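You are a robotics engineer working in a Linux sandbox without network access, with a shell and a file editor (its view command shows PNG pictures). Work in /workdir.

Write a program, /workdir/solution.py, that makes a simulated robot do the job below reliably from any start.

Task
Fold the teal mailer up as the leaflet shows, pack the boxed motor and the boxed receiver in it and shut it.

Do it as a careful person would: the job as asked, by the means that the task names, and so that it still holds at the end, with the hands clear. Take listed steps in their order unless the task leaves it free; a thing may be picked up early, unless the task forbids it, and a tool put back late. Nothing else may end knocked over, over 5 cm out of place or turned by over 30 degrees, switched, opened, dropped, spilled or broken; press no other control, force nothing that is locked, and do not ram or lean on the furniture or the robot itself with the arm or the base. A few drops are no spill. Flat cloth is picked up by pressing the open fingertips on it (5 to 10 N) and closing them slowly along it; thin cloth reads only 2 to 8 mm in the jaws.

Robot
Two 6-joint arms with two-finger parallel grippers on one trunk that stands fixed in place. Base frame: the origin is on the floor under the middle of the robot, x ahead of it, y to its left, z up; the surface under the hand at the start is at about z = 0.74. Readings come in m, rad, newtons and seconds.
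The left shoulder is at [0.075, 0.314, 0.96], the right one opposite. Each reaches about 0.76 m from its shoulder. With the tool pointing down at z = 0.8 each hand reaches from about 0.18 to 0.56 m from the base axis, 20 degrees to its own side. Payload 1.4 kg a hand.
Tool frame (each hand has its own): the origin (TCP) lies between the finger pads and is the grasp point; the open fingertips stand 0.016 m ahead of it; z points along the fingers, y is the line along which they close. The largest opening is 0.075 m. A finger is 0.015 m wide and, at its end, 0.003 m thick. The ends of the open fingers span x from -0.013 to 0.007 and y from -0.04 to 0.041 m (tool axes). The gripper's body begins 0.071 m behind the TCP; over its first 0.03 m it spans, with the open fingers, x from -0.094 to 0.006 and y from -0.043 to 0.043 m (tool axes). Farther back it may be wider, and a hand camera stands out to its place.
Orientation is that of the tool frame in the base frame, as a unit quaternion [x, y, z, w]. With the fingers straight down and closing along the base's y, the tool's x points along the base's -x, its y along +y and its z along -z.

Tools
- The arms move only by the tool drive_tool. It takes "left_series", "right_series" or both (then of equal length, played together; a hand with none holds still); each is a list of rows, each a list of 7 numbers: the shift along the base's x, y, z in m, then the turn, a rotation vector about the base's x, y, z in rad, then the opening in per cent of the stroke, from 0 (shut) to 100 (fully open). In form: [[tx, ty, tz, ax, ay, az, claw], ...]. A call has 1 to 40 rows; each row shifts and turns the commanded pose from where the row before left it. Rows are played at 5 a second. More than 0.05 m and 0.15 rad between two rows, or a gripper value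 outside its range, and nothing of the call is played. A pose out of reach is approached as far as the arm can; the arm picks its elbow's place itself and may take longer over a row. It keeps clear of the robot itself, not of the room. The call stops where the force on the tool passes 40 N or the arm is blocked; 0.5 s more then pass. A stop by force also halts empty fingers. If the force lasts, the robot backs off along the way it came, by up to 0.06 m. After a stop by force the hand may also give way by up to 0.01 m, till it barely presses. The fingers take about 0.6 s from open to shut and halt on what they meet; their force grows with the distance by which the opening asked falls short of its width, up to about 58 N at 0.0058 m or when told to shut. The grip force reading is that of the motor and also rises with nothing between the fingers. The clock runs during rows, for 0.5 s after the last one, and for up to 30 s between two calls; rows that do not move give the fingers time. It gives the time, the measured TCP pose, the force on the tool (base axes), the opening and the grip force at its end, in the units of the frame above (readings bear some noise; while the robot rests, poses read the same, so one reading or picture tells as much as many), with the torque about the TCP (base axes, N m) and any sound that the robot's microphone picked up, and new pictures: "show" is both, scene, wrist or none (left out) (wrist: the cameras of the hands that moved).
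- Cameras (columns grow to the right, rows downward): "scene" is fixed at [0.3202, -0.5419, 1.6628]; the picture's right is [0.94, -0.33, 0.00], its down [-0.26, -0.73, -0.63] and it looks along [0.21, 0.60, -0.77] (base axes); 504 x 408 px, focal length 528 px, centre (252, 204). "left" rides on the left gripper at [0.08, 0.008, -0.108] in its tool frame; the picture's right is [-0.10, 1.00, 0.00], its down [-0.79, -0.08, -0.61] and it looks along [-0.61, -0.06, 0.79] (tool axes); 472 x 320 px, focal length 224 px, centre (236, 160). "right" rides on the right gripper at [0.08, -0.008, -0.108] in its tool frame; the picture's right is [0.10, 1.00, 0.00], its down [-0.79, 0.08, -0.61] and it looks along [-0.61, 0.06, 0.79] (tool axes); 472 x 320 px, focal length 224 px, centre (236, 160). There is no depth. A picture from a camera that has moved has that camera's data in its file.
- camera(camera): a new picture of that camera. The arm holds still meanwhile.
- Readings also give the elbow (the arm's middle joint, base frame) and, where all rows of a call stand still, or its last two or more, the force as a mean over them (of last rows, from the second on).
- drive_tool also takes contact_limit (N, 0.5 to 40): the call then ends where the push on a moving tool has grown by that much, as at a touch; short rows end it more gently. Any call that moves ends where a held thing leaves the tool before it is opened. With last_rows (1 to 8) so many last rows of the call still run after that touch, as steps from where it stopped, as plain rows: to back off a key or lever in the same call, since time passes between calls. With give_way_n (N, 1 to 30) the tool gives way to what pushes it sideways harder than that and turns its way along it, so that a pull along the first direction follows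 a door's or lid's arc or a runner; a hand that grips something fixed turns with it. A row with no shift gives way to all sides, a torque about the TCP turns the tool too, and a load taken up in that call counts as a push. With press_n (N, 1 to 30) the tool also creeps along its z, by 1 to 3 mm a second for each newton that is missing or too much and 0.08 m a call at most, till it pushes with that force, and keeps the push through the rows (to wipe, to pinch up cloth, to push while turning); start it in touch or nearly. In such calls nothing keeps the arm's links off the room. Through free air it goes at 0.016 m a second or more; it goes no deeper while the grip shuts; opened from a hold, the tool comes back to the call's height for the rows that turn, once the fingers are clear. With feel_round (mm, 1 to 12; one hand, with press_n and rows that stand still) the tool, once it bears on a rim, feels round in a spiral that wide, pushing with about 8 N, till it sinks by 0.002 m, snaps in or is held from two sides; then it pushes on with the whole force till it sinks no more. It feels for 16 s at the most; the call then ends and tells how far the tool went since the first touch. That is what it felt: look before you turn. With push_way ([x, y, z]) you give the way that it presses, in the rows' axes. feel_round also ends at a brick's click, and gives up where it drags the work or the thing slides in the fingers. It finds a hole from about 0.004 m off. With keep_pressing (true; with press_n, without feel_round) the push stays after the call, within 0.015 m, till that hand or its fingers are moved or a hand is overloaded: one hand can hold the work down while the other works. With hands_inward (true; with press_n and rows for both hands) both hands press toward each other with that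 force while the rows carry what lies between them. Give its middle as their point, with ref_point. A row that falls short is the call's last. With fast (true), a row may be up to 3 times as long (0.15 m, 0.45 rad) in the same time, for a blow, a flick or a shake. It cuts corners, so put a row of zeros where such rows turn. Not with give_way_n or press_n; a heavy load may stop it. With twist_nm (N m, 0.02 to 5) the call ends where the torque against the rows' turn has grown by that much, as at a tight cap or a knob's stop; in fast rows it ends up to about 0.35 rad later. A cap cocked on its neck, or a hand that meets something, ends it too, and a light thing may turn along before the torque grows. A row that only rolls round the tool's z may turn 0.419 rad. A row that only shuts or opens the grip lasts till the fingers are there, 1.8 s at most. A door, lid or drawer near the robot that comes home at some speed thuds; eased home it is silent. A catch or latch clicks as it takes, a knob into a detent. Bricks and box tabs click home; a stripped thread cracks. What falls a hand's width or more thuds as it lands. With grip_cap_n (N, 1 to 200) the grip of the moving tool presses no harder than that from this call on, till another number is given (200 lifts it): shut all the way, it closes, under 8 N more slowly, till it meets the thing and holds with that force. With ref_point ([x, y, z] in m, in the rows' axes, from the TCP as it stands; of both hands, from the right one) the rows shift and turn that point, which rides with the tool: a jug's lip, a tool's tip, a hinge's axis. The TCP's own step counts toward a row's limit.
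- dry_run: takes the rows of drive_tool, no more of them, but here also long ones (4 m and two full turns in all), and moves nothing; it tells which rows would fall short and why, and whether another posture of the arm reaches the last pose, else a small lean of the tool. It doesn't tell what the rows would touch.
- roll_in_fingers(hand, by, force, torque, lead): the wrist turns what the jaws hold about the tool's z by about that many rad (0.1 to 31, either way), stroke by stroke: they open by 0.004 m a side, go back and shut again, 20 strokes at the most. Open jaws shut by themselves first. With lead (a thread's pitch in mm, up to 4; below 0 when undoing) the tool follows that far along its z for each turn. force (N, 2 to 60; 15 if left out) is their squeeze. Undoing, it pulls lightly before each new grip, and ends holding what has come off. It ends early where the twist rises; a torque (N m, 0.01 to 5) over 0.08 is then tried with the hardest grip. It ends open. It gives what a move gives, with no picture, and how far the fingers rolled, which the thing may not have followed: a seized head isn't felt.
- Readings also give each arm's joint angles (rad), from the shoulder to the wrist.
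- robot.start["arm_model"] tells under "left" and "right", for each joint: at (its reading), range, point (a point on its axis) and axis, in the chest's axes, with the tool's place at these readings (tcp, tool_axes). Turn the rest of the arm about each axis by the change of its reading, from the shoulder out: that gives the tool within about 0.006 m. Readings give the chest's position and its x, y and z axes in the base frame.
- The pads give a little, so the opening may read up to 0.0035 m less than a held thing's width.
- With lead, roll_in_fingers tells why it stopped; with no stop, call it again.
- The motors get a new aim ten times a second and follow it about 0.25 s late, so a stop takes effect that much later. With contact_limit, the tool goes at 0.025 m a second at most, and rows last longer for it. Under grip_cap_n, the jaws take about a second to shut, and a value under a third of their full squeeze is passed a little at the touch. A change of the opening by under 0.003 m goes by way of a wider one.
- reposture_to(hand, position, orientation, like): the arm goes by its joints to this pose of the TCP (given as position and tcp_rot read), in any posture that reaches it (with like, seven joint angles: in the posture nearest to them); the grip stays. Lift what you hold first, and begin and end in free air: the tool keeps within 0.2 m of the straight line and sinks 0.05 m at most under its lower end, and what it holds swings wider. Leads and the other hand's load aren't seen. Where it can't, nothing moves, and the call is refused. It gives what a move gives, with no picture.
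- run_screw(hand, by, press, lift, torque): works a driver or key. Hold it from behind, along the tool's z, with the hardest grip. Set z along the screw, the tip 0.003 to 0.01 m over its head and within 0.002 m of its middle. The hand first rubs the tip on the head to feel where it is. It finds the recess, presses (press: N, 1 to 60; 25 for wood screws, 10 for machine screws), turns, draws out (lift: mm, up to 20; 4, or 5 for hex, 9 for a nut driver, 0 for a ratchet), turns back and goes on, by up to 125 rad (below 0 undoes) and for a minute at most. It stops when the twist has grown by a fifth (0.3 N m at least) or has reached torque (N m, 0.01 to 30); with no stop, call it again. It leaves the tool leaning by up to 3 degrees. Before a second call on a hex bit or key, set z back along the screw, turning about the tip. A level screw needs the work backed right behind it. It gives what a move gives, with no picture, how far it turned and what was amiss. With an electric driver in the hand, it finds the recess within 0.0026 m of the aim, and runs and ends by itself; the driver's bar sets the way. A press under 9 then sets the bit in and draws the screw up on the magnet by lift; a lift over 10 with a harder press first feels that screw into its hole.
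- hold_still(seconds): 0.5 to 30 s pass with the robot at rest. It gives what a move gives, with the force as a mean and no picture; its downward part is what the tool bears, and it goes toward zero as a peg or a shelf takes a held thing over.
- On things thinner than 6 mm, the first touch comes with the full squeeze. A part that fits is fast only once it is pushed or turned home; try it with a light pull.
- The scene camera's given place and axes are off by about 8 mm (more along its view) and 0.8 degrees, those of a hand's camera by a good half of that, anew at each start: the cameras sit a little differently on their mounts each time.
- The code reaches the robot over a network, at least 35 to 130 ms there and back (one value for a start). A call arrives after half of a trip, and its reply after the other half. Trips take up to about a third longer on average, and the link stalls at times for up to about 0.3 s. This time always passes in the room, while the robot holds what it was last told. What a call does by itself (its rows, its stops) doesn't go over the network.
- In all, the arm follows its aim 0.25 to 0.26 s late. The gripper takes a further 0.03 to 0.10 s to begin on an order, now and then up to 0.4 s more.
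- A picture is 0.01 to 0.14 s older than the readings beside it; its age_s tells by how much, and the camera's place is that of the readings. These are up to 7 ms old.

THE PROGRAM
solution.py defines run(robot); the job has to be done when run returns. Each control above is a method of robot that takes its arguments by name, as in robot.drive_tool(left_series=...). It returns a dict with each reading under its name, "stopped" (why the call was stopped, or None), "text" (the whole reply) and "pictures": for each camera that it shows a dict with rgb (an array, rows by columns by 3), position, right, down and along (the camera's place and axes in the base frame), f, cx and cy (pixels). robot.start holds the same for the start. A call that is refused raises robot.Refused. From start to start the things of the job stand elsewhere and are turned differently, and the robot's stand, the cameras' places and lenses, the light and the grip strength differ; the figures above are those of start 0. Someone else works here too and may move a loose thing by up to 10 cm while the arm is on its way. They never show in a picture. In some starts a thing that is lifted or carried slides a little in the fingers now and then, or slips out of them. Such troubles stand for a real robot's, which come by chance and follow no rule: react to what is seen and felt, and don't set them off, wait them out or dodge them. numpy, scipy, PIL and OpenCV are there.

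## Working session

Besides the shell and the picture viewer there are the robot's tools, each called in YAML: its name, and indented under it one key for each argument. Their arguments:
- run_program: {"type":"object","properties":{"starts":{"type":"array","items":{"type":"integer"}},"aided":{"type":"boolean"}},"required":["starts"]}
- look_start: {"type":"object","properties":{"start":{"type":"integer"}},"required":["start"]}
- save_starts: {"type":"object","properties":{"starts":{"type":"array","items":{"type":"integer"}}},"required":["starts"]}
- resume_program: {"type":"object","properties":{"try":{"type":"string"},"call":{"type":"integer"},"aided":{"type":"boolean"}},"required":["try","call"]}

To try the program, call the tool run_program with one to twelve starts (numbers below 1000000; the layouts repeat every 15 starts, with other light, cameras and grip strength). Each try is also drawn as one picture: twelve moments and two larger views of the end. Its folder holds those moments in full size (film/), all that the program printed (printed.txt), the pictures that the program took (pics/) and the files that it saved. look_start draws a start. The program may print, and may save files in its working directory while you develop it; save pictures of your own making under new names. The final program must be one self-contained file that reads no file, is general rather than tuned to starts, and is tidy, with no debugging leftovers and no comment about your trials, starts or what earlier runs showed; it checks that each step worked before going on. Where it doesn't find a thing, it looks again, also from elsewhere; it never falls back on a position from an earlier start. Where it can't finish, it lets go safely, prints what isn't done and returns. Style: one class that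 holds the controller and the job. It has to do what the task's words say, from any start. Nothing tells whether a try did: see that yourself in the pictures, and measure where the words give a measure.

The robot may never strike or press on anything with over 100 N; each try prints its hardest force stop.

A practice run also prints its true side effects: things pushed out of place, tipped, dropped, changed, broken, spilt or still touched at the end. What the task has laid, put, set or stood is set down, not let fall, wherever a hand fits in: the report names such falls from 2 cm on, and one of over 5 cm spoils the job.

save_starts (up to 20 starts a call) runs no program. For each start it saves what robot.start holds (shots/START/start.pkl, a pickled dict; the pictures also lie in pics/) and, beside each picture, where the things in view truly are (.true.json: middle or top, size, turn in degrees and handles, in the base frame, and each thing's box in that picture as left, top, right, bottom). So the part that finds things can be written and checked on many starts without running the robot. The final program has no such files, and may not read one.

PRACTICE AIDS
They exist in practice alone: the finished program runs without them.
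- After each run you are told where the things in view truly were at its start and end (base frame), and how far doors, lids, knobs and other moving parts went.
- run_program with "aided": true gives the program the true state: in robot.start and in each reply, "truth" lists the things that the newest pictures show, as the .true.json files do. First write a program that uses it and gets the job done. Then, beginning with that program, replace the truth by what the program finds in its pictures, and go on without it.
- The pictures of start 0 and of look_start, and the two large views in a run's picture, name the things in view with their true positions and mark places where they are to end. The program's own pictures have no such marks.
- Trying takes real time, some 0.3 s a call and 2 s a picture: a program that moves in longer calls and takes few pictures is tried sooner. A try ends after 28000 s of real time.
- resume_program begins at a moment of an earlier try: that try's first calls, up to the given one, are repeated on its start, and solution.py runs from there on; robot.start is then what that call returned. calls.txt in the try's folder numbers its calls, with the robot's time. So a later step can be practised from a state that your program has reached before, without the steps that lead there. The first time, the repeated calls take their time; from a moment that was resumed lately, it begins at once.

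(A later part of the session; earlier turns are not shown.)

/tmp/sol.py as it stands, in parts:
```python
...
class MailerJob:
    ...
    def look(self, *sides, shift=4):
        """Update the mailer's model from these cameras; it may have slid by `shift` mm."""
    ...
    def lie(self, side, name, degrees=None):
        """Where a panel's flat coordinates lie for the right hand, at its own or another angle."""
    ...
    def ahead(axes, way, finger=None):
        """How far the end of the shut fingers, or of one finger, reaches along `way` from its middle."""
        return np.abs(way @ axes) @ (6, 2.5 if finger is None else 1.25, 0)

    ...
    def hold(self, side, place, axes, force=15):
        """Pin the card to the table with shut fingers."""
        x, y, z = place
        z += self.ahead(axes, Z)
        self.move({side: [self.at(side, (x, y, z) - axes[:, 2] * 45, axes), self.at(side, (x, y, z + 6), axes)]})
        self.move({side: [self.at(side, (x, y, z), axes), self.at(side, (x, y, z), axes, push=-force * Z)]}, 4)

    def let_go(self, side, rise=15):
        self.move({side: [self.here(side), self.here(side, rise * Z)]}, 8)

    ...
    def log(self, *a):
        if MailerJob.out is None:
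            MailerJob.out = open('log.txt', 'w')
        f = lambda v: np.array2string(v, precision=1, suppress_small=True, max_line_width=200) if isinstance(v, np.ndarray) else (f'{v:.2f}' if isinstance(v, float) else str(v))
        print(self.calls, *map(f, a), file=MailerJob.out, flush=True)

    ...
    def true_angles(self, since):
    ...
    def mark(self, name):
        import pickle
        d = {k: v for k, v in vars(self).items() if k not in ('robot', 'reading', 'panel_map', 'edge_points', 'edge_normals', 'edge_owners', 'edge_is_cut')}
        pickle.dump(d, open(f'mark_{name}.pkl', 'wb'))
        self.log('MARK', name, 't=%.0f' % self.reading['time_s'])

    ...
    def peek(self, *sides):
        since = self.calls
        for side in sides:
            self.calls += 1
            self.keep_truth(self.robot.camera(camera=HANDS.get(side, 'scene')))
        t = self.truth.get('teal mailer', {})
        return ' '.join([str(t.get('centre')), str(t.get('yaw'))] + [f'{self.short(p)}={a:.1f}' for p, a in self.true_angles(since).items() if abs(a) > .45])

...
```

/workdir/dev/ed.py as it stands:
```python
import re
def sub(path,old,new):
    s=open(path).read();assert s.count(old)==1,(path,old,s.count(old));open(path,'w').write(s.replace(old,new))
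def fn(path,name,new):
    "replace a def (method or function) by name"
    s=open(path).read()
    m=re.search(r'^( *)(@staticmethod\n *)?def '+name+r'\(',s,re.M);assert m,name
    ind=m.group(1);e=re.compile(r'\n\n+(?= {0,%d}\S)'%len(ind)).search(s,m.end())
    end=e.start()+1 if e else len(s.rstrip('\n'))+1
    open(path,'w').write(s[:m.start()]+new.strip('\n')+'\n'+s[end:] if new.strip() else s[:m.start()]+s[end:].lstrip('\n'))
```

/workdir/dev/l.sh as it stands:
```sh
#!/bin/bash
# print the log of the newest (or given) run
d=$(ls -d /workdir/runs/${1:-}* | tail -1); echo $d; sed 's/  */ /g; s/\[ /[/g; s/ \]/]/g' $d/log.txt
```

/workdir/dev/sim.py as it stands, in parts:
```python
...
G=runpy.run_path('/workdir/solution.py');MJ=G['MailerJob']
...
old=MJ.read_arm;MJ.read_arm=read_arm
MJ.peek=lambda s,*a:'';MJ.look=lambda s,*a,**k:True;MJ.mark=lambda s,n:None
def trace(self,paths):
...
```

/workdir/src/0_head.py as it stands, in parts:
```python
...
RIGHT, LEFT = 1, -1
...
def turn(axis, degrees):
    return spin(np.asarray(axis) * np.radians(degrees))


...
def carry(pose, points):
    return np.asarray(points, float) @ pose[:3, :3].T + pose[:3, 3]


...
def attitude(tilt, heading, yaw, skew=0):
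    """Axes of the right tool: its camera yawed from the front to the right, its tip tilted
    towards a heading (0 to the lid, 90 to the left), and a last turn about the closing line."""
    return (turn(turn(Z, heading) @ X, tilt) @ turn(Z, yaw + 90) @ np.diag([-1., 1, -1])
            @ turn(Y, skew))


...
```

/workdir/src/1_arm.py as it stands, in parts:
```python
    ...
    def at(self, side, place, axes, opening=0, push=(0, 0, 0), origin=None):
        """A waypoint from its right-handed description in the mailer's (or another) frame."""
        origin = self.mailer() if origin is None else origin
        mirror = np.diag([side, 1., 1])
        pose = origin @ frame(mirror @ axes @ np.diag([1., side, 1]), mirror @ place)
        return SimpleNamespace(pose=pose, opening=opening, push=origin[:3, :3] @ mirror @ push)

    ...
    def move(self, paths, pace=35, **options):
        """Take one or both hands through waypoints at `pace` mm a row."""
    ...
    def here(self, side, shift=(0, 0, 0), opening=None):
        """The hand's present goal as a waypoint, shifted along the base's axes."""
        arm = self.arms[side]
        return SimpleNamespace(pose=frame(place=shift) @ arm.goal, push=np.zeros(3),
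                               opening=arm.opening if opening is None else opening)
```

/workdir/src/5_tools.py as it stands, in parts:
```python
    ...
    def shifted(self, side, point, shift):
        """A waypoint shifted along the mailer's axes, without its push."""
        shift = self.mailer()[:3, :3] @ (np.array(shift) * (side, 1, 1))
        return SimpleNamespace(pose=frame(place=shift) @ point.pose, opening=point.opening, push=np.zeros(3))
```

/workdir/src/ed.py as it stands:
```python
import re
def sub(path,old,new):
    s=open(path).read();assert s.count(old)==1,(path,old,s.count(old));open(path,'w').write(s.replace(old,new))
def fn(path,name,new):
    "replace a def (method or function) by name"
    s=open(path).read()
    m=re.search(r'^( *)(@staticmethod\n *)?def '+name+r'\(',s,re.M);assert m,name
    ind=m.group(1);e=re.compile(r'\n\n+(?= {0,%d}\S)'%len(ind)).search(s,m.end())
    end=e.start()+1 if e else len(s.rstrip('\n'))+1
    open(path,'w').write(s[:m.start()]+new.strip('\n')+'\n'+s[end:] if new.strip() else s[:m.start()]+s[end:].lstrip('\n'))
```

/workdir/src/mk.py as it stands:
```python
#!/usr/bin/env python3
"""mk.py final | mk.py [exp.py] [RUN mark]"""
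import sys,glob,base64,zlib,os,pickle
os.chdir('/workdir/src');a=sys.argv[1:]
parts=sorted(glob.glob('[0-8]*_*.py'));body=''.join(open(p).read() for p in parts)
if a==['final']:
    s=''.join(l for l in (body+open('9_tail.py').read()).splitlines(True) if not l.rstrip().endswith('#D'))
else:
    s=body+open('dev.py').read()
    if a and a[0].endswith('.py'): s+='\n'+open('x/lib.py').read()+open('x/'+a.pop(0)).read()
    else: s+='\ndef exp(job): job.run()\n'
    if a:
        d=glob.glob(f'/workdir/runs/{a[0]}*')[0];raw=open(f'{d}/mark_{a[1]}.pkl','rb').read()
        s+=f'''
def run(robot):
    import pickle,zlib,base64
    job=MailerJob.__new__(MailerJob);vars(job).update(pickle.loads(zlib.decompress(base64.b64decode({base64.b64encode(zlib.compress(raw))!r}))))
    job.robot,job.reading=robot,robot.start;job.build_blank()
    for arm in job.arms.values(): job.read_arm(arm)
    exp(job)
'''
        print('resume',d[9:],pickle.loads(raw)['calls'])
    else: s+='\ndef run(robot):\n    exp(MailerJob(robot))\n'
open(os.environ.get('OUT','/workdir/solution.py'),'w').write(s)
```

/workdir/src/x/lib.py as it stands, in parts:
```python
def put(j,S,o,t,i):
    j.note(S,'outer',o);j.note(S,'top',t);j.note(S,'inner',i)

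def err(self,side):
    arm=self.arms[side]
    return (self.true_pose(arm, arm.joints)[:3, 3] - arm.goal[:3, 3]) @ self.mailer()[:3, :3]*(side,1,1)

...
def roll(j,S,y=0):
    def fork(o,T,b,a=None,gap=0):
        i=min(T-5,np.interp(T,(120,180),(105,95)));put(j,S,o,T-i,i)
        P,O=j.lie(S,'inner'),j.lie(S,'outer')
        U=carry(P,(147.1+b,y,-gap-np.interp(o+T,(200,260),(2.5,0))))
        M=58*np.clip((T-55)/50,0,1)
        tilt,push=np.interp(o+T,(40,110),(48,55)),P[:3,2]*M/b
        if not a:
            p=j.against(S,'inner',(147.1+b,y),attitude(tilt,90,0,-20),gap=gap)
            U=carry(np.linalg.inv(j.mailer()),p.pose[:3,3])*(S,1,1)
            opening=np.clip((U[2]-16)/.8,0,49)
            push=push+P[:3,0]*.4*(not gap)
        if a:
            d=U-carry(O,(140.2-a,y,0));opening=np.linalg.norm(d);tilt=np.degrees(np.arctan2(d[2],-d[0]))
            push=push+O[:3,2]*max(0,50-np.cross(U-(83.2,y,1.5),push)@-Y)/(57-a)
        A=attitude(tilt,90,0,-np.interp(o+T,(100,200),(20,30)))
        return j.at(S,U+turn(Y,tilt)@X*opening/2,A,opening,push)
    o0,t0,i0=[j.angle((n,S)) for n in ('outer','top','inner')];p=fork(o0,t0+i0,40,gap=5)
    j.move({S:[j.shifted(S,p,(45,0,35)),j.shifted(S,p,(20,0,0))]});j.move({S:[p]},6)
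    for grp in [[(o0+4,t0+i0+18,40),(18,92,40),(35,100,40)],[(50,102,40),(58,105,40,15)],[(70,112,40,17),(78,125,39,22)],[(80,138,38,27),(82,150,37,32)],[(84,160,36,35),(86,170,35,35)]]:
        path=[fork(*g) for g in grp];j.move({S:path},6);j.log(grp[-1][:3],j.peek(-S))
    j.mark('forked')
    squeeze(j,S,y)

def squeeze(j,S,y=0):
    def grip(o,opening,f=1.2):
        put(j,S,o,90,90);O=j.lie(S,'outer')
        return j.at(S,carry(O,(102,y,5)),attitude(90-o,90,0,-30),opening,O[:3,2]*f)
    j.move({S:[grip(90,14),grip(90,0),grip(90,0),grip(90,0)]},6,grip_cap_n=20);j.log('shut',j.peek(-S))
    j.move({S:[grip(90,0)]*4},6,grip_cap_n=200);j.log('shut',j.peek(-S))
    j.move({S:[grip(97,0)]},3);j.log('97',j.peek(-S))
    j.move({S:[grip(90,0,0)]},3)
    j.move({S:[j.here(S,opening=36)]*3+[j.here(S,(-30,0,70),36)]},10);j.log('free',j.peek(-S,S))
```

resume_program:
  try: "runs/051_start3"
  call: 56
  aided: true

```text
start 3: the program crashed; ended at 151 s after 48 calls; force stops 0; side effects: mb box is still touched; picture: runs/055_start3/film.png
truly, at the start (base frame, m): teal mailer middle [0.452, -0.034, 0.741], turned -96.0 degrees; boxed motor middle [0.39, 0.242, 0.75], turned 45.0 degrees; teal mailer inside top [0.456, -0.034, 0.743], turned -96.0 degrees; boxed receiver middle [0.404, -0.3, 0.748], turned 23.0 degrees; teal mailer right front ear middle [0.371, -0.125, 0.741], turned to -0.0 degrees (shut 90.0, open 0.0); teal mailer right inner wall middle [0.434, -0.208, 0.741], turned to -0.0 degrees (shut 90.0, open 0.0); teal mailer right wall top middle [0.437, -0.177, 0.741], turned to -0.0 degrees (shut 90.0, open 0.0); teal mailer right outer wall middle [0.441, -0.145, 0.741], turned to -0.0 degrees (shut 90.0, open 0.0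); teal mailer left front ear middle [0.39, 0.072, 0.741], turned to -0.0 degrees (shut 90.0, open 0.0); teal mailer front wall middle [0.379, -0.026, 0.741], turned to 0.0 degrees (shut 90.0, open 0.0); teal mailer right back ear middle [0.513, -0.139, 0.741], turned to 0.0 degrees (shut 90.0, open 0.0); teal mailer left outer wall middle [0.462, 0.078, 0.741], turned to -0.0 degrees (shut 90.0, open 0.0); teal mailer left wall top middle [0.466, 0.11, 0.741], turned to -0.0 degrees (shut 90.0, open 0.0); teal mailer left inner wall middle [0.469, 0.14, 0.741], turned to -0.0 degrees (shut 90.0, open 0.0); teal mailer back wall middle [0.524, -0.041, 0.741], turned to -0.0 degrees (shut 90.0, open 0.0); teal mailer right lid wing middle [0.586, -0.14, 0.741], turned to 0.0 degrees (shut 90.0, open 0.0)
truly, at the end (base frame, m): teal mailer middle [0.414, 0.0, 0.741], turned -91.0 degrees; boxed motor middle [0.39, 0.242, 0.75], turned 45.0 degrees; teal mailer inside top [0.418, 0.0, 0.743], turned -91.0 degrees; boxed receiver middle [0.404, -0.3, 0.748], turned 23.0 degrees; teal mailer left outer wall middle [0.416, 0.112, 0.742], turned to 0.1 degrees (shut 90.0, open 0.0); teal mailer front wall middle [0.342, 0.001, 0.742], turned to 0.1 degrees (shut 90.0, open 0.0); teal mailer left front ear middle [0.344, 0.1, 0.742], turned to 0.0 degrees (shut 90.0, open 0.0); teal mailer right inner wall middle [0.412, -0.175, 0.742], turned to 0.0 degrees (shut 90.0, open 0.0); teal mailer right wall top middle [0.412, -0.144, 0.742], turned to -0.0 degrees (shut 90.0, open 0.0); teal mailer back wall middle [0.487, -0.001, 0.741], turned to 0.0 degrees (shut 90.0, open 0.0); teal mailer left back ear middle [0.487, 0.098, 0.742], turned to 0.1 degrees (shut 90.0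, open 0.0); teal mailer left wall top middle [0.416, 0.144, 0.742], turned to -0.0 degrees (shut 90.0, open 0.0); teal mailer right outer wall middle [0.413, -0.112, 0.742], turned to 0.2 degrees (shut 90.0, open 0.0); teal mailer right front ear middle [0.342, -0.098, 0.742], turned to 0.0 degrees (shut 90.0, open 0.0); teal mailer left inner wall middle [0.416, 0.175, 0.742], turned to -0.0 degrees (shut 90.0, open 0.0); teal mailer right back ear middle [0.484, -0.1, 0.742], turned to 0.0 degrees (shut 90.0, open 0.0)
truly, parts that move: teal mailer right front ear turns from 90 (shut) to 0 (open) degrees: -0 at the start, -0 to -0 on the way, 0 at the end; teal mailer right inner wall turns from 90 (shut) to 0 (open) degrees: -0 at the start, -0.5 to 12.8 on the way, 0 at the end; teal mailer right wall top turns from 90 (shut) to 0 (open) degrees: -0 at the start, -0.5 to 13.2 on the way, -0 at the end; teal mailer right outer wall turns from 90 (shut) to 0 (open) degrees: -0 at the start, -0 to 8.1 on the way, 0.2 at the end; teal mailer left front ear turns from 90 (shut) to 0 (open) degrees: -0 at the start, -0 to -0 on the way, 0 at the end; teal mailer front wall turns from 90 (shut) to 0 (open) degrees: 0 at the start, 0 to 0.1 on the way, 0.1 at the end; teal mailer right back ear turns from 90 (shut) to 0 (open) degrees: 0 at the start, 0 to 0.1 on the way, 0 at the end; teal mailer left outer wall turns from 90 (shut) to 0 (open) degrees: -0 at the start, -0 to 0.1 on the way, 0.1 at the end
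Traceback (most recent call last):
  File "solution.py", line 1054, in run
    exp(job)
    ~~~^^^^^
  File "solution.py", line 1047, in exp
    roll(j,S)
    ~~~~^^^^^
  File "solution.py", line 1025, in roll
    j.move({S:[j.shifted(S,p,(45,0,35)),j.shifted(S,p,(20,0,0))]});j.move({S:[p]},6)
    ~~~~~~^^^^^^^^^^^^^^^^^^^^^^^^^^^^^^^^^^^^^^^^^^^^^^^^^^^^^^^^
  File "solution.py", line 287, in move
    plans = {side: self.plan(self.arms[side], path, pace) for side, path in paths.items()}
                   ~~~~~~~~~^^^^^^^^^^^^^^^^^^^^^^^^^^^^^
  File "solution.py", line 270, in plan
    raise Failed('a move would go through the table')
<run_path>.Failed: a move would go through the table
```

```bash
cd /workdir; dev/l.sh | cut -c1-220
```

```text
/workdir/runs/055_start3
57 l [30.6 -9.9 11.9] e [0.6 0.1 0.3] F [-0.2 -0.1 -0.3] w0
58 l [32.5 -10.8 1.4] e [2.5 -0.8 -4.2] F [0.1 -0.1 -12.9] w0
59 r [187.9 -18. 11.9] e [1. -2. -0.4] F [-0.1 0.3 -0.8] w45
60 LOOK [1] 0.92/106 [400.7 -1.] -90.3 d [-0.2 0.3] 
61 r [188.4 -18.7 6.5] e [1.5 -2.6 0.2] F [-0.4 0.2 -3.2] w45
62 r [177.9 -19.6 6.8] e [-2. -3.5 0.6] F [-4.9 0.9 -3.8] w46
63 r [173.6 -18.8 39.] e [-0.5 -2.8 -0.6] F [-3. 0.2 -0.3] w45
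64 [0.414, -0.001, 0.741] -91.0 Ro=8.1 Rt=7.5 Ri=6.8
65 r [168.7 -18.9 45.] e [14.1 -2.8 -3.1] F [-4.5 0.1 -1.] w45
66 [0.414, -0.001, 0.741] -91.0 Ro=7.9 Rt=11.9 Ri=11.4
67 r [188.4 -17.8 10.8] e [1.6 -1.7 -1.4] F [-0.1 -0.2 0.6] w45
68 LOOK [1] 0.90/103 [400.6 -0.8] -90.2 d [-0.1 0.2] 
69 r [189.1 -18.7 6.2] e [2.2 -2.7 -0.1] F [-0.5 0.3 -3.5] w45
70 r [177.6 -19.7 7.3] e [-2.2 -3.7 1.] F [-4.8 0.5 -3.1] w45
71 r [173.3 -19.3 38.4] e [-0.7 -3.2 -1.3] F [-2.9 0. 0.5] w45
72 [0.414, 0.0, 0.741] -91.0 Ro=7.5 Rt=8.0 Ri=7.4
73 r [169.2 -19.3 43.5] e [14.7 -3.3 -4.5] F [-4.3 -0.1 -0.4] w45
74 [0.414, 0.0, 0.741] -91.0 Ro=7.0 Rt=12.2 Ri=11.7
75 r [186.2 -17.5 10.3] e [-0.6 -1.4 -1.9] F [0.7 -1. 3.] w45
76 LOOK [1] 0.88/103 [400.8 -0.4] -90.2 d [0.2 0.4] 
77 r [187.3 -18.8 6.] e [0.5 -2.8 -0.2] F [-0.2 0.2 -2.7] w45
78 r [184. -19. 6.3] e [4.2 -2.9 0.] F [-6.3 1.1 -4.5] w45
79 r [173.7 -18.7 38.5] e [-0.4 -2.7 -1.1] F [-3. -0. 0.4] w45
80 [0.414, 0.0, 0.741] -91.0 Ro=7.8 Rt=8.1 Ri=7.4
81 r [169.4 -18.6 44.1] e [14.8 -2.6 -3.9] F [-4.6 0. -0.6] w45
82 [0.414, 0.0, 0.741] -91.0 Ro=7.2 Rt=12.7 Ri=12.2
83 r [188.7 -17. 12.2] e [1.9 -0.9 -0.] F [-0.6 0.4 -0.6] w45
84 LOOK [1] 0.90/106 [400.5 -0.2] -90.2 d [-0.3 0.1] 
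85 r [189.4 -17.5 6.4] e [2.5 -1.4 0.1] F [-0.8 0.5 -3.6] w45
86 r [177.8 -19.6 7.1] e [-2.1 -3.6 0.9] F [-5. 1. -3.8] w45
87 r [172.7 -19.3 40.1] e [-1.4 -3.2 0.4] F [-3.3 0.9 -1.2] w45
88 [0.414, 0.0, 0.741] -91.0 Ro=7.8 Rt=8.6 Ri=8.0
89 r [168.5 -19.2 44.4] e [14. -3.2 -3.6] F [-4.5 -0.2 -0.2] w45
90 [0.414, 0.0, 0.741] -91.0 Ro=6.6 Rt=13.2 Ri=12.8
91 r [188.8 -18.5 10.7] e [2. -2.4 -1.5] F [-0.1 -0.1 0.2] w45
92 LOOK [1] 0.90/105 [400.5 -0.3] -90.2 d [0. -0.1] 
93 r [188.9 -19.2 6.2] e [2.1 -3.1 -0.] F [-0.5 0.2 -3.3] w45
94 r [185.9 -19.1 6.1] e [6. -3. -0.2] F [-6.5 1. -4.7] w45
95 r [164.8 -17.4 40.8] e [-9.3 -1.4 1.2] F [-1.8 0.7 0.] w45
96 [0.414, 0.0, 0.741] -91.0
97 r [144.3 -17.5 47.6] e [-10.3 -1.4 -0.5] F [0.8 -0.8 1.9] w45
98 [0.414, 0.0, 0.741] -91.0
99 r [105.4 -16.4 39.8] e [-6.1 -0.3 0.] F [0.2 -0.1 -0.2] w45
100 [0.414, 0.0, 0.741] -91.0
102 [0.414, 0.0, 0.741] -91.0
103 r [177.2 -15. 72.] e [-0.5 1.1 -0.3] F [-0.1 0.1 -0.1] w45
104 LOOK [1] 0.99/152 [401.8 -1.9] -90.6 d [1.3 -1.6] 
104 MARK curled t=151
```

```bash
cd /workdir/src; python3 - <<'E'
from ed import *
fn('x/lib.py','curl','''
def curl(self, side, y=-21, axes=attitude(11,90,-12,-24), opening=22, f=4.5):
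    lower = axes[:, 1] * -np.sign(axes[2, 1]) * (opening / 2 + 1.25)
    offset = X * self.ahead(axes, X, 1) + Z * self.ahead(axes, Z, 1) - lower
    def go(pace, *steps):
        path = []
        for angle, gap, rise, inward, up in steps:
            put(self,side,0,0,angle)
            path.append(self.at(side, carry(self.lie(side,'inner'), (200,y,0)) + offset + gap * X + rise * Z, axes, opening, up * Z - inward * X))
        self.move({side: path}, pace)
        return err(self,side)
    for k in range(5):
        go(35, (0, 12, 35, 0, 0), (0, 7, 6, 0, 0))
        self.look(side)
        go(4, (0, 7, 0, 0, 0), (0, 7, 0, 0, -3))
        go(3, (0, 0, 0, 2.5, -3), (0, 0, 0, 5.5, -2.5))
        go(3, (0, 0, 0, f, -1), (0, 0, 0, f, 0),(8,0,0,f,.8),(16,0,0,f,1.2),(28,0,0,f*.85,.8),(42,0,-1,f*.55,.3))
        self.log(self.peek(side))
        if self.true_angles(0)['inner',side]>20: break
    go(8,(25,0,0,0,0),(20,20,0,0,0),(20,30,30,0,0))
    put(self,side,0,0,22)
''')
sub('x/lib.py',"i=min(T-5,np.interp(T,(120,180),(105,95)))","i=min(T-np.interp(T,(20,40),(0,8)),135)")
sub('x/lib.py',"M=58*np.clip((T-55)/50,0,1)","M=58*np.clip((T-15)/20,0,1)")
sub('x/lib.py',"push=push+P[:3,0]*.4*(not gap)","pass")
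sub('x/lib.py',"p=fork(o0,t0+i0,40,gap=5)","p=fork(o0,t0+i0,42,gap=4)")
sub('x/lib.py',"[[(o0+4,t0+i0+18,40),(18,92,40),(35,100,40)],[(50,102,40),(58,105,40,15)],[(70,112,40,17),(78,125,39,22)],[(80,138,38,27),(82,150,37,32)],[(84,160,36,35),(86,170,35,35)]]",
 "[[(o0+8,t0+i0+12,42),(26,50,42),(42,68,42)],[(50,84,41),(56,95,40,15)],[(70,108,40,17),(78,125,39,22)],[(80,138,38,27),(82,150,37,30)],[(84,160,36,30),(86,170,35,29)]]")
fn('x/lib.py','squeeze','''
def squeeze(j,S,y=0):
    def grip(o,opening,f=1.2,z=108,down=0):
        put(j,S,o,90,90);O=j.lie(S,'outer')
        return j.at(S,carry(O,(z,y,5)),attitude(90-o,90,0,-30),opening,O[:3,2]*f-down*Z)
    j.move({S:[grip(90,14),grip(90,0),grip(90,0),grip(90,0)]},6,grip_cap_n=10);j.log('shut',j.peek(-S))
    j.move({S:[grip(90,0,0,104,10)]},6);j.log('down',j.peek(-S))
    j.move({S:[grip(90,0,0,100,20)]},6);j.log('down',j.peek(-S))
    j.move({S:[grip(90,0,0,104,0)]},6,grip_cap_n=200);j.log('shut',j.peek(-S))
    j.move({S:[j.here(S,opening=36)]*3+[j.here(S,(-30,0,70),36)]},10);j.log('free',j.peek(-S,S))
''')
E
cat > x/a.py <<'E'
def exp(j):
    S=RIGHT;j.verbose=True
    j.hold(-S,(-146,-15,3),attitude(45,88,5),12)
    curl(j,S)
    j.let_go(-S,30)
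    j.hold(-S,(30,-10,3),attitude(40,85,10),14)
    j.look(S);j.mark('curled')
    roll(j,S)
E
./mk.py a.py 051_start3 cal2; sed -i "s/^MJ.peek=/MJ.true_angles=lambda s,k:{p:99 for p in G['PANELS']}\nMJ.peek=/" ../dev/sim.py; ../dev/sim.py
```

```text
resume runs/051_start3 56
ok t=53
```

resume_program:
  try: "runs/051_start3"
  call: 56
  aided: true

```text
start 3: the program crashed; ended at 108 s after 25 calls; force stops 0; side effects: mb box is still touched; picture: runs/056_start3/film.png
truly, at the start (base frame, m): teal mailer middle [0.452, -0.034, 0.741], turned -96.0 degrees; boxed motor middle [0.39, 0.242, 0.75], turned 45.0 degrees; teal mailer inside top [0.456, -0.034, 0.743], turned -96.0 degrees; boxed receiver middle [0.404, -0.3, 0.748], turned 23.0 degrees; teal mailer right front ear middle [0.371, -0.125, 0.741], turned to -0.0 degrees (shut 90.0, open 0.0); teal mailer right inner wall middle [0.434, -0.208, 0.741], turned to -0.0 degrees (shut 90.0, open 0.0); teal mailer right wall top middle [0.437, -0.177, 0.741], turned to -0.0 degrees (shut 90.0, open 0.0); teal mailer right outer wall middle [0.441, -0.145, 0.741], turned to -0.0 degrees (shut 90.0, open 0.0); teal mailer left front ear middle [0.39, 0.072, 0.741], turned to -0.0 degrees (shut 90.0, open 0.0); teal mailer front wall middle [0.379, -0.026, 0.741], turned to 0.0 degrees (shut 90.0, open 0.0); teal mailer right back ear middle [0.513, -0.139, 0.741], turned to 0.0 degrees (shut 90.0, open 0.0); teal mailer left outer wall middle [0.462, 0.078, 0.741], turned to -0.0 degrees (shut 90.0, open 0.0); teal mailer left wall top middle [0.466, 0.11, 0.741], turned to -0.0 degrees (shut 90.0, open 0.0); teal mailer left inner wall middle [0.469, 0.14, 0.741], turned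 to -0.0 degrees (shut 90.0, open 0.0); teal mailer back wall middle [0.524, -0.041, 0.741], turned to -0.0 degrees (shut 90.0, open 0.0); teal mailer right lid wing middle [0.586, -0.14, 0.741], turned to 0.0 degrees (shut 90.0, open 0.0)
truly, at the end (base frame, m): teal mailer middle [0.415, -0.001, 0.741], turned -91.0 degrees; boxed motor middle [0.39, 0.242, 0.75], turned 45.0 degrees; teal mailer inside top [0.419, -0.001, 0.743], turned -91.0 degrees; boxed receiver middle [0.404, -0.3, 0.748], turned 23.0 degrees; teal mailer left outer wall middle [0.416, 0.111, 0.742], turned to 0.1 degrees (shut 90.0, open 0.0); teal mailer front wall middle [0.342, 0.0, 0.742], turned to 0.1 degrees (shut 90.0, open 0.0); teal mailer right inner wall middle [0.412, -0.175, 0.745], turned to 5.7 degrees (shut 90.0, open 0.0); teal mailer left front ear middle [0.344, 0.099, 0.742], turned to 0.0 degrees (shut 90.0, open 0.0); teal mailer back wall middle [0.488, -0.002, 0.742], turned to 0.0 degrees (shut 90.0, open 0.0); teal mailer left back ear middle [0.487, 0.097, 0.742], turned to 0.1 degrees (shut 90.0, open 0.0); teal mailer left wall top middle [0.416, 0.143, 0.742], turned to -0.0 degrees (shut 90.0, open 0.0); teal mailer right wall top middle [0.413, -0.145, 0.742], turned to 0.4 degrees (shut 90.0, open 0.0); teal mailer right outer wall middle [0.413, -0.113, 0.742], turned to 0.2 degrees (shut 90.0, open 0.0); teal mailer left inner wall middle [0.417, 0.174, 0.742], turned to -0.0 degrees (shut 90.0, open 0.0); teal mailer right front ear middle [0.342, -0.099, 0.742], turned to -0.0 degrees (shut 90.0, open 0.0); teal mailer lid middle [0.559, -0.002, 0.742], turned to -0.0 degrees (shut 90.0, open 0.0)
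truly, parts that move: teal mailer right front ear turns from 90 (shut) to 0 (open) degrees: -0 at the start, -0 to -0 on the way, -0 at the end; teal mailer right inner wall turns from 90 (shut) to 0 (open) degrees: -0 at the start, -0.4 to 22.6 on the way, 5.7 at the end; teal mailer right wall top turns from 90 (shut) to 0 (open) degrees: -0 at the start, -0 to 12.5 on the way, 0.4 at the end; teal mailer right outer wall turns from 90 (shut) to 0 (open) degrees: -0 at the start, -0.2 to 0.2 on the way, 0.2 at the end; teal mailer left front ear turns from 90 (shut) to 0 (open) degrees: -0 at the start, -0 to -0 on the way, 0 at the end; teal mailer front wall turns from 90 (shut) to 0 (open) degrees: 0 at the start, 0 to 0.1 on the way, 0.1 at the end; teal mailer right back ear turns from 90 (shut) to 0 (open) degrees: 0 at the start, 0 to 0.1 on the way, 0 at the end; teal mailer left outer wall turns from 90 (shut) to 0 (open) degrees: -0 at the start, -0 to 0.1 on the way, 0.1 at the end
Traceback (most recent call last):
  File "solution.py", line 1048, in run
    exp(job)
    ~~~^^^^^
  File "solution.py", line 1041, in exp
    roll(j,S)
    ~~~~^^^^^
  File "solution.py", line 1018, in roll
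    j.move({S:[j.shifted(S,p,(45,0,35)),j.shifted(S,p,(20,0,0))]});j.move({S:[p]},6)
    ~~~~~~^^^^^^^^^^^^^^^^^^^^^^^^^^^^^^^^^^^^^^^^^^^^^^^^^^^^^^^^
  File "solution.py", line 287, in move
    plans = {side: self.plan(self.arms[side], path, pace) for side, path in paths.items()}
                   ~~~~~~~~~^^^^^^^^^^^^^^^^^^^^^^^^^^^^^
  File "solution.py", line 270, in plan
    raise Failed('a move would go through the table')
<run_path>.Failed: a move would go through the table
```

```bash
cd /workdir; dev/l.sh | cut -c1-220
```

```text
/workdir/runs/056_start3
57 l [-144.7 -16.5 12.3] e [1.3 -1.5 1.] F [-0.3 0.1 -0.3] w0 GAP 28
58 l [-143.2 -16.9 0.8] e [2.8 -1.9 -4.5] F [0.2 0. -10.7] w0 GAP 34
59 r [199.2 -20.9 9.2] e [1.2 -2.5 -1.5] F [0.2 -0.6 1.6] w22
60 LOOK [1] 0.84/74 [401. -1.5] -90.4 d [0.1 -0.2] 
61 r [199.3 -21.6 4.9] e [1.3 -3.1 0.2] F [-0.4 0.4 -3.3] w21
62 r [188.2 -23. 5.2] e [-2.8 -4.5 0.5] F [-5.3 0.9 -3.6] w22 GAP 29
63 r [165.7 -14.9 43.9] e [-12.7 3.5 4.4] F [-0. -0.3 0.2] w22 GAP 16
64 [0.414, 0.0, 0.742] -91.0 Rt=0.6
65 r [198.9 -20.3 10.5] e [0.8 -1.9 -0.2] F [-0.2 0.2 -0.3] w22
66 LOOK [1] 0.86/72 [401.2 -1.2] -90.6 d [0.2 0.2] 
67 r [199.6 -21.2 4.7] e [1.6 -2.7 0.] F [-0.4 0.1 -2.8] w22
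68 r [196.1 -21.2 5.1] e [5. -2.7 0.4] F [-7. 1.3 -5.3] w22 GAP 34
69 r [164.6 -16. 44.] e [-13.8 2.4 4.5] F [0.2 -0.2 0.5] w22 GAP 15
70 [0.414, 0.0, 0.742] -91.0 Rt=0.9 Ri=0.7
71 r [198.4 -20.8 9.1] e [0.3 -2.3 -1.6] F [0.2 -0.2 1.1] w22
72 LOOK [1] 0.86/71 [401.4 -1.4] -90.6 d [0.1 -0.2] 
73 r [198.2 -21.3 5.] e [0.2 -2.9 0.3] F [-0.1 0.2 -3.2] w22
74 r [188.4 -22.2 5.2] e [-2.7 -3.8 0.5] F [-5.2 0.6 -2.5] w22 GAP 29
75 r [179.7 -21.6 38.] e [1.2 -3.2 -1.5] F [-2.7 0.4 0.3] w22 GAP 25
76 [0.415, 0.0, 0.742] -91.0 Rt=12.5 Ri=22.6
77 r [218.5 -17.8 52.5] e [0.2 0.6 -0.3] F [0. 0. -0.5] w21
78 l [-146.1 -16. 33.6] e [-0.1 -1. -1.7] F [0.1 0.2 0.] w0
79 l [29.4 -8.7 12.1] e [-0.6 1.3 0.6] F [0.1 -0.1 0.] w0
80 l [31.5 -8.9 1.6] e [1.5 1.1 -3.9] F [0.4 -0.1 -12.5] w0
81 LOOK [1] 0.98/163 [401.4 -2.7] -90.5 d [0.1 -1.3] Ri=6~4(6)
81 MARK curled t=108
```

```bash
cd /workdir/src; python3 - <<'E'
from ed import *
fn('x/lib.py','curl','''
def curl(self, side, y=-21, axes=attitude(9.5,90,-12,-24), opening=45, f=3):
    lower = axes[:, 1] * -np.sign(axes[2, 1]) * (opening / 2 + 1.25)
    offset = X * self.ahead(axes, X, 1) + Z * self.ahead(axes, Z, 1) - lower
    def go(pace, *steps):
        path = []
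        for angles, gap, rise, inward, up in steps:
            put(self,side,*angles)
            path.append(self.at(side, carry(self.lie(side,'inner'), (200,y,0)) + offset + gap * X + rise * Z, axes, opening, up * Z - inward * X))
        self.move({side: path}, pace)
        return err(self,side)
    F=(0,0,0)
    for k in range(5):
        go(35, (F, 12, 35, 0, 0), (F, 7, 6, 0, 0))
        self.look(side)
        go(4, (F, 7, 0, 0, 0), (F, 7, 0, 0, -3))
        go(3, (F, 0, 0, 2.5, -3), (F, 0, 0, 4.8, -2.5))
        go(4, (F, 0, 0, f, -1), (F, 0, 0, f, 0),((3,1,1),0,0,f,.3),((6,6,6),0,0,f,.3),((10,10,9),0,0,f,0),((16,12,11),0,0,f,-.4))
        self.log(self.peek(-side))
        go(5,((25,11,10),0,0,2.6,-.7),((36,9,8),0,0,2,-.8))
        self.log(self.peek(-side))
        go(10,((22,3,3),0,0,1,0),((17,0,0),5,0,0,0),((17,0,0),20,15,0,0))
        self.look(side)
        if self.true_angles(0)['outer',side]+self.true_angles(0)['top',side]>7: break

def twist(j,S,y=-12,depth=22,skew=-20):
    o,t,i=[j.angle((n,S)) for n in ('outer','top','inner')]
    def wp(o,t,i,opening,back=0,push=(0,0,0),lift=0):
        put(j,S,o,t,i);E=carry(j.lie(S,'inner'),(200,y,1.5));phi=max(42,o+t+i)
        A=attitude(90-phi,90,0,skew);along=turn(Y,-phi)@X;up=turn(Y,-phi)@Z
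        tip=E-(depth-back)*along+up*lift
        return j.at(S,tip,A,opening,push)
    d=max(0,42-o-t-i);G=(o+d*.8,t+d*.1,i+d*.1);w=26;lift=0 if d<5 else 6
    j.move({S:[j.shifted(S,wp(o,t,i,w,depth+15,lift=lift),(15,0,25)),wp(o,t,i,w,depth+12,lift=lift)]})
    j.move({S:[wp(o,t,i,w,6,lift=lift),wp(*(np.array(G)+(o,t,i))/2,w,0,lift=9),wp(*G,w,lift=9 if d>5 else 0),wp(*G,10),wp(*G,0),wp(*G,0)]},5);j.log('pinched',j.peek(-S))
    j.move({S:[wp(G[0]/2,12,G[0]/2+G[1]+G[2]-12,0,push=(1.5,0,-2)),wp(0,10,sum(G)-10,0,push=(1.5,0,-4)),wp(0,8,55,0,push=(1,0,-6))]},5);j.log('down',j.peek(-S))
    j.move({S:[wp(0,4,80,0,push=(0,0,-5)),wp(0,4,100,0,push=(0,0,-4))]},8);j.log('twisted',j.peek(-S))
    j.move({S:[wp(0,2,65,0),wp(0,2,65,30),wp(0,2,65,30),wp(0,2,65,30,depth+15)]},12)
    put(j,S,5,2,50)
''')
sub('x/lib.py',"i=min(T-np.interp(T,(20,40),(0,8)),135)","i=min(T-np.interp(T,(50,100),(2,8)),135)")
sub('x/lib.py',"M=58*np.clip((T-15)/20,0,1)","M=58*np.clip((T-45)/55,0,1)")
sub('x/lib.py',"[(o0+8,t0+i0+12,42),(26,50,42),(42,68,42)],[(50,84,41)","[(o0+8,t0+i0+12,42),(30,75,42),(42,82,42)],[(50,88,41)")
E
cat > x/a.py <<'E'
def exp(j):
    S=RIGHT;j.verbose=True
    j.hold(-S,(30,-10,3),attitude(40,85,10),14)
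    curl(j,S);j.mark('curled')
    twist(j,S)
    j.look(S);j.mark('twisted')
    roll(j,S)
E
./mk.py a.py 051_start3 cal2; ../dev/sim.py
```

```text
resume runs/051_start3 56
ok t=65
```

resume_program:
  try: "runs/051_start3"
  call: 56
  aided: true

```text
start 3: the program ran to its end; ended at 148 s after 54 calls; force stops 0; side effects: mb box is still touched; picture: runs/057_start3/film.png
truly, at the start (base frame, m): teal mailer middle [0.452, -0.034, 0.741], turned -96.0 degrees; boxed motor middle [0.39, 0.242, 0.75], turned 45.0 degrees; teal mailer inside top [0.456, -0.034, 0.743], turned -96.0 degrees; boxed receiver middle [0.404, -0.3, 0.748], turned 23.0 degrees; teal mailer right front ear middle [0.371, -0.125, 0.741], turned to -0.0 degrees (shut 90.0, open 0.0); teal mailer right inner wall middle [0.434, -0.208, 0.741], turned to -0.0 degrees (shut 90.0, open 0.0); teal mailer right wall top middle [0.437, -0.177, 0.741], turned to -0.0 degrees (shut 90.0, open 0.0); teal mailer right outer wall middle [0.441, -0.145, 0.741], turned to -0.0 degrees (shut 90.0, open 0.0); teal mailer left front ear middle [0.39, 0.072, 0.741], turned to -0.0 degrees (shut 90.0, open 0.0); teal mailer front wall middle [0.379, -0.026, 0.741], turned to 0.0 degrees (shut 90.0, open 0.0); teal mailer right back ear middle [0.513, -0.139, 0.741], turned to 0.0 degrees (shut 90.0, open 0.0); teal mailer left outer wall middle [0.462, 0.078, 0.741], turned to -0.0 degrees (shut 90.0, open 0.0); teal mailer left wall top middle [0.466, 0.11, 0.741], turned to -0.0 degrees (shut 90.0, open 0.0); teal mailer left inner wall middle [0.469, 0.14, 0.741], turned to -0.0 degrees (shut 90.0, open 0.0); teal mailer back wall middle [0.524, -0.041, 0.741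], turned to -0.0 degrees (shut 90.0, open 0.0); teal mailer right lid wing middle [0.586, -0.14, 0.741], turned to 0.0 degrees (shut 90.0, open 0.0)
truly, at the end (base frame, m): teal mailer middle [0.417, 0.005, 0.741], turned -88.0 degrees; boxed motor middle [0.39, 0.242, 0.75], turned 45.0 degrees; teal mailer inside top [0.421, 0.005, 0.743], turned -88.0 degrees; boxed receiver middle [0.404, -0.3, 0.748], turned 23.0 degrees; teal mailer left outer wall middle [0.413, 0.117, 0.742], turned to 1.0 degrees (shut 90.0, open 0.0); teal mailer front wall middle [0.345, 0.002, 0.742], turned to 0.2 degrees (shut 90.0, open 0.0); teal mailer left front ear middle [0.342, 0.101, 0.742], turned to 0.1 degrees (shut 90.0, open 0.0); teal mailer back wall middle [0.491, 0.008, 0.742], turned to 0.1 degrees (shut 90.0, open 0.0); teal mailer left back ear middle [0.485, 0.107, 0.742], turned to 0.1 degrees (shut 90.0, open 0.0); teal mailer left wall top middle [0.412, 0.149, 0.742], turned to -0.0 degrees (shut 90.0, open 0.0); teal mailer right inner wall middle [0.423, -0.142, 0.776], turned to 84.1 degrees (shut 90.0, open 0.0); teal mailer right front ear middle [0.35, -0.097, 0.742], turned to 0.2 degrees (shut 90.0, open 0.0); teal mailer right outer wall middle [0.422, -0.107, 0.744], turned to 5.7 degrees (shut 90.0, open 0.0); teal mailer right wall top middle [0.423, -0.138, 0.748], turned to 0.5 degrees (shut 90.0, open 0.0); teal mailer left inner wall middle [0.411, 0.18, 0.743], turned to -0.0 degrees (shut 90.0, open 0.0); teal mailer right back ear middle [0.493, -0.091, 0.742], turned to 0.1 degrees (shut 90.0, open 0.0)
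truly, parts that move: teal mailer right front ear turns from 90 (shut) to 0 (open) degrees: -0 at the start, -0 to 0.2 on the way, 0.2 at the end; teal mailer right inner wall turns from 90 (shut) to 0 (open) degrees: -0 at the start, -0 to 152.3 on the way, 84.1 at the end; teal mailer right wall top turns from 90 (shut) to 0 (open) degrees: -0 at the start, -0 to 12.8 on the way, 0.5 at the end; teal mailer right outer wall turns from 90 (shut) to 0 (open) degrees: -0 at the start, -0.1 to 31 on the way, 5.7 at the end; teal mailer left front ear turns from 90 (shut) to 0 (open) degrees: -0 at the start, -0 to 0.1 on the way, 0.1 at the end; teal mailer front wall turns from 90 (shut) to 0 (open) degrees: 0 at the start, 0 to 0.3 on the way, 0.2 at the end; teal mailer right back ear turns from 90 (shut) to 0 (open) degrees: 0 at the start, 0 to 0.1 on the way, 0.1 at the end; teal mailer left outer wall turns from 90 (shut) to 0 (open) degrees: -0 at the start, -0 to 1 on the way, 1 at the end
```

```bash
cd /workdir; dev/l.sh | cut -c1-220
```

```text
/workdir/runs/057_start3
57 l [30.6 -9.9 11.9] e [0.6 0.1 0.3] F [-0.2 -0.1 -0.3] w0
58 l [33. -10. 1.2] e [3. 0. -4.3] F [0. -0.3 -12.9] w0
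59 r [188.4 -18.2 11.5] e [1.6 -2.1 -0.8] F [-0. -0.2 0.2] w45
60 LOOK [1] 0.91/106 [400.5 -1.1] -90.2 d [-0.4 0.2] 
61 r [187.7 -18.7 6.4] e [0.9 -2.6 0.2] F [-0.1 0. -3.] w45
62 r [179.3 -19.3 6.9] e [-0.6 -3.2 0.6] F [-5.1 1.2 -4.8] w46
63 r [152.5 -13.6 61.6] e [-13.4 2.5 2.8] F [-0.1 -0.7 0.9] w45
64 [0.414, -0.001, 0.741] -91.0
65 r [138.7 -17.6 88.2] e [-8.3 -1.6 0.7] F [-0.3 0.1 -0.3] w45
66 [0.414, -0.001, 0.741] -91.0
67 r [196. -20.7 52.9] e [0.8 -4.6 -2.6] F [0.1 0.1 1.] w45
68 LOOK [1] 0.99/135 [401.9 -2.6] -90.5 d [1.3 -1.4] 
69 r [188.1 -18.1 11.2] e [1.3 -2. -1.] F [-0. -0. -0.] w45
70 LOOK [1] 0.91/107 [400.9 -0.9] -90.3 d [-1. 1.6] 
71 r [189.2 -18.8 6.5] e [2.4 -2.8 0.2] F [-0.6 0.5 -4.1] w45
72 r [177.8 -19.6 6.8] e [-2. -3.5 0.6] F [-4.7 0.6 -2.8] w45
73 r [165.5 -19.4 56.8] e [-0.5 -3.3 -2.] F [-2.7 0.2 0.] w45
74 [0.414, -0.001, 0.741] -91.0 Ro=13.4 Rt=12.8 Ri=11.7
75 r [146.8 -19.3 85.7] e [-0.2 -3.2 -1.8] F [-1.8 0.4 -0.7] w45
76 [0.414, -0.001, 0.741] -91.0 Ro=31.0 Rt=12.4 Ri=11.4
77 r [196.3 -19.6 53.6] e [1.1 -3.5 -1.8] F [-0.2 0.5 -0.1] w45
78 LOOK [1] 0.99/134 [402.4 -2.3] -90.5 d [1.5 -1.3] Ro=10(11)
78 MARK curled t=98
79 r [203. -13. 35.] e [0.6 -1. -2.8] F [0.4 -0.4 0.8] w26
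80 r [160.9 -13.9 54.9] e [1.5 -1.9 -2.6] F [0.3 -0.5 1.1] w2
81 pinched [0.414, 0.0, 0.741] -91.0 Ro=28.0 Rt=7.5 Ri=6.9
82 r [160.9 -12.6 30.5] e [-0.2 -0.6 0.5] F [0.3 0.5 -7.6] w2
83 down [0.415, -0.001, 0.741] -90.0 Rt=5.5 Ri=55.8
84 r [138.5 -11.6 34.3] e [-1.2 0.4 2.3] F [0.2 0.3 -5.1] w2
85 twisted [0.415, -0.001, 0.741] -90.0 Rt=4.0 Ri=99.4
86 r [173.1 -12.4 64.5] e [-0.5 -0.4 0.2] F [0.2 0. 0.4] w30
87 LOOK [1] 0.97/116 [402.1 -1.9] -90.1 d [-0.3 0.3] Ro=6(6) Ri=50~6(50)
87 MARK twisted t=118
88 r [205.7 -5.1 26.] e [0.1 -5.1 -2.3] F [-0.8 0.9 -0.3] w30
89 r [184.4 -2.6 27.6] e [-1.2 -2.6 -0.7] F [0.3 -0.1 0.2] w30
90 r [124.4 -1.6 58.4] e [0.6 -1.6 -3.1] F [-0.2 -0.2 0.6] w49
91 (42, 82, 42) [0.415, -0.001, 0.741] -90.0 Ro=28.2 Rt=7.8 Ri=86.0
92 r [105. 4.4 49.9] e [8.5 4.4 -6.7] F [-2.9 -1. 0.] w48
93 (56, 95, 40) [0.418, 0.005, 0.741] -88.0 Ro=11.4 Rt=8.7 Ri=132.7 Lo=0.9
94 r [77.2 -0.7 42.3] e [2.2 -0.7 -1.7] F [-0.8 -0.2 -0.1] w37
95 (78, 125, 39) [0.418, 0.005, 0.741] -88.0 Ro=12.8 Rt=7.4 Ri=143.2 Lo=0.9
96 r [71.7 -0.8 33.] e [-5.3 -0.8 0.3] F [0.3 -0.7 1.8] w25
97 (82, 150, 37) [0.418, 0.005, 0.741] -88.0 Ro=12.3 Rt=7.0 Ri=152.3 Lo=0.9
98 r [70.4 1. 33.3] e [-9.7 1. 3.2] F [-0.1 -0.1 -0.1] w14
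99 (86, 170, 35) [0.418, 0.005, 0.741] -88.0 Ro=10.6 Rt=0.5 Ri=84.4 Lo=0.9
99 MARK forked t=136
100 r [71.7 1.4 28.2] e [-8. 1.4 1.9] F [-0.4 0.6 -0.6] w0
101 shut [0.418, 0.005, 0.741] -88.0 Ro=10.6 Rt=0.5 Ri=84.4 Lo=0.9
102 r [86.8 -18.8 4.1] e [7.1 -18.8 -18.2] F [1. -0.9 -3.7] w0
103 down [0.418, 0.005, 0.741] -88.0 Rt=0.5 Ri=84.2 Lo=1.0
104 r [89. -21.3 1.3] e [9.3 -21.3 -17.] F [0.9 -0.7 -15.4] w0
105 down [0.418, 0.005, 0.741] -88.0 Rt=0.5 Ri=84.2 Lo=1.0
106 r [82.1 -5.1 21.] e [2.4 -5.1 -1.3] F [-0.6 1.3 -1.5] w0
107 shut [0.418, 0.005, 0.741] -88.0 Ro=5.7 Rt=0.5 Ri=84.1 Lo=1.0
108 r [79.9 -31.1 91.3] e [0.2 -1.1 -1.] F [-0.1 0.2 -0.2] w36
110 free [0.417, 0.005, 0.741] -88.0 Ro=5.7 Rt=0.5 Ri=84.1 Lo=1.0
```

```bash
cd /workdir/src; python3 - <<'E'
from ed import *
sub('x/lib.py','''    j.move({S:[wp(0,2,65,0),wp(0,2,65,30),wp(0,2,65,30),wp(0,2,65,30,depth+15)]},12)
    put(j,S,5,2,50)''','''    j.move({S:[wp(o,0,104+o*.1-o,0) for o in (15,30,45,60,75,90,100)]},12);j.log('raised',j.peek(-S))
    j.move({S:[wp(75,0,33,0),wp(52,0,52,0),wp(52,0,52,30),wp(52,0,52,30),wp(52,0,52,30,depth+15)]},12)
    put(j,S,50,0,50)''')
sub('x/lib.py',"[[(o0+8,t0+i0+12,42),(30,75,42),(42,82,42)],[(50,88,41),(56,95,40,15)],[(70,108,40,17),(78,125,39,22)]","[[(o0+8,t0+i0+12,42),(66,78,41)],[(70,92,40,15)],[(74,108,40,17),(78,125,39,22)]")
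E
cat > x/a.py <<'E'
def exp(j):
    S=RIGHT;j.verbose=True
    twist(j,S)
    j.look(S);j.mark('twisted')
    roll(j,S)
E
./mk.py a.py 057 curled; ../dev/sim.py
```

```text
resume runs/057_start3 78
ok t=49
```

resume_program:
  try: "runs/057_start3"
  call: 78
  aided: true

```text
start 3: the program ran to its end; ended at 150 s after 34 calls; force stops 0; side effects: mb box is still touched; picture: runs/058_start3/film.png
truly, at the start (base frame, m): teal mailer middle [0.452, -0.034, 0.741], turned -96.0 degrees; boxed motor middle [0.39, 0.242, 0.75], turned 45.0 degrees; teal mailer inside top [0.456, -0.034, 0.743], turned -96.0 degrees; boxed receiver middle [0.404, -0.3, 0.748], turned 23.0 degrees; teal mailer right front ear middle [0.371, -0.125, 0.741], turned to -0.0 degrees (shut 90.0, open 0.0); teal mailer right inner wall middle [0.434, -0.208, 0.741], turned to -0.0 degrees (shut 90.0, open 0.0); teal mailer right wall top middle [0.437, -0.177, 0.741], turned to -0.0 degrees (shut 90.0, open 0.0); teal mailer right outer wall middle [0.441, -0.145, 0.741], turned to -0.0 degrees (shut 90.0, open 0.0); teal mailer left front ear middle [0.39, 0.072, 0.741], turned to -0.0 degrees (shut 90.0, open 0.0); teal mailer front wall middle [0.379, -0.026, 0.741], turned to 0.0 degrees (shut 90.0, open 0.0); teal mailer right back ear middle [0.513, -0.139, 0.741], turned to 0.0 degrees (shut 90.0, open 0.0); teal mailer left outer wall middle [0.462, 0.078, 0.741], turned to -0.0 degrees (shut 90.0, open 0.0); teal mailer left wall top middle [0.466, 0.11, 0.741], turned to -0.0 degrees (shut 90.0, open 0.0); teal mailer left inner wall middle [0.469, 0.14, 0.741], turned to -0.0 degrees (shut 90.0, open 0.0); teal mailer back wall middle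 [0.524, -0.041, 0.741], turned to -0.0 degrees (shut 90.0, open 0.0); teal mailer right lid wing middle [0.586, -0.14, 0.741], turned to 0.0 degrees (shut 90.0, open 0.0)
truly, at the end (base frame, m): teal mailer middle [0.415, -0.001, 0.741], turned -90.0 degrees; boxed motor middle [0.39, 0.242, 0.75], turned 45.0 degrees; teal mailer inside top [0.419, -0.001, 0.743], turned -90.0 degrees; boxed receiver middle [0.404, -0.3, 0.748], turned 23.0 degrees; teal mailer right inner wall middle [0.414, -0.099, 0.803], turned to 92.5 degrees (shut 90.0, open 0.0); teal mailer left outer wall middle [0.415, 0.111, 0.742], turned to 0.2 degrees (shut 90.0, open 0.0); teal mailer front wall middle [0.342, 0.0, 0.742], turned to 0.2 degrees (shut 90.0, open 0.0); teal mailer right wall top middle [0.414, -0.122, 0.788], turned to 11.9 degrees (shut 90.0, open 0.0); teal mailer left front ear middle [0.344, 0.099, 0.742], turned to 0.0 degrees (shut 90.0, open 0.0); teal mailer right outer wall middle [0.414, -0.102, 0.763], turned to 49.9 degrees (shut 90.0, open 0.0); teal mailer back wall middle [0.488, -0.001, 0.742], turned to 0.0 degrees (shut 90.0, open 0.0); teal mailer left back ear middle [0.487, 0.098, 0.742], turned to 0.1 degrees (shut 90.0, open 0.0); teal mailer left wall top middle [0.415, 0.143, 0.742], turned to -0.0 degrees (shut 90.0, open 0.0); teal mailer right front ear middle [0.343, -0.099, 0.742], turned to 0.0 degrees (shut 90.0, open 0.0); teal mailer left inner wall middle [0.416, 0.174, 0.742], turned to -0.0 degrees (shut 90.0, open 0.0); teal mailer right back ear middle [0.486, -0.1, 0.742], turned to 0.1 degrees (shut 90.0, open 0.0)
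truly, parts that move: teal mailer right front ear turns from 90 (shut) to 0 (open) degrees: -0 at the start, -0 to -0 on the way, 0 at the end; teal mailer right inner wall turns from 90 (shut) to 0 (open) degrees: -0 at the start, -0 to 154.5 on the way, 92.5 at the end; teal mailer right wall top turns from 90 (shut) to 0 (open) degrees: -0 at the start, -0.4 to 26.1 on the way, 11.9 at the end; teal mailer right outer wall turns from 90 (shut) to 0 (open) degrees: -0 at the start, -0.1 to 95 on the way, 49.9 at the end; teal mailer left front ear turns from 90 (shut) to 0 (open) degrees: -0 at the start, -0 to -0 on the way, 0 at the end; teal mailer front wall turns from 90 (shut) to 0 (open) degrees: 0 at the start, 0 to 0.2 on the way, 0.2 at the end; teal mailer right back ear turns from 90 (shut) to 0 (open) degrees: 0 at the start, 0 to 0.1 on the way, 0.1 at the end; teal mailer left outer wall turns from 90 (shut) to 0 (open) degrees: -0 at the start, -0 to 0.2 on the way, 0.2 at the end
```

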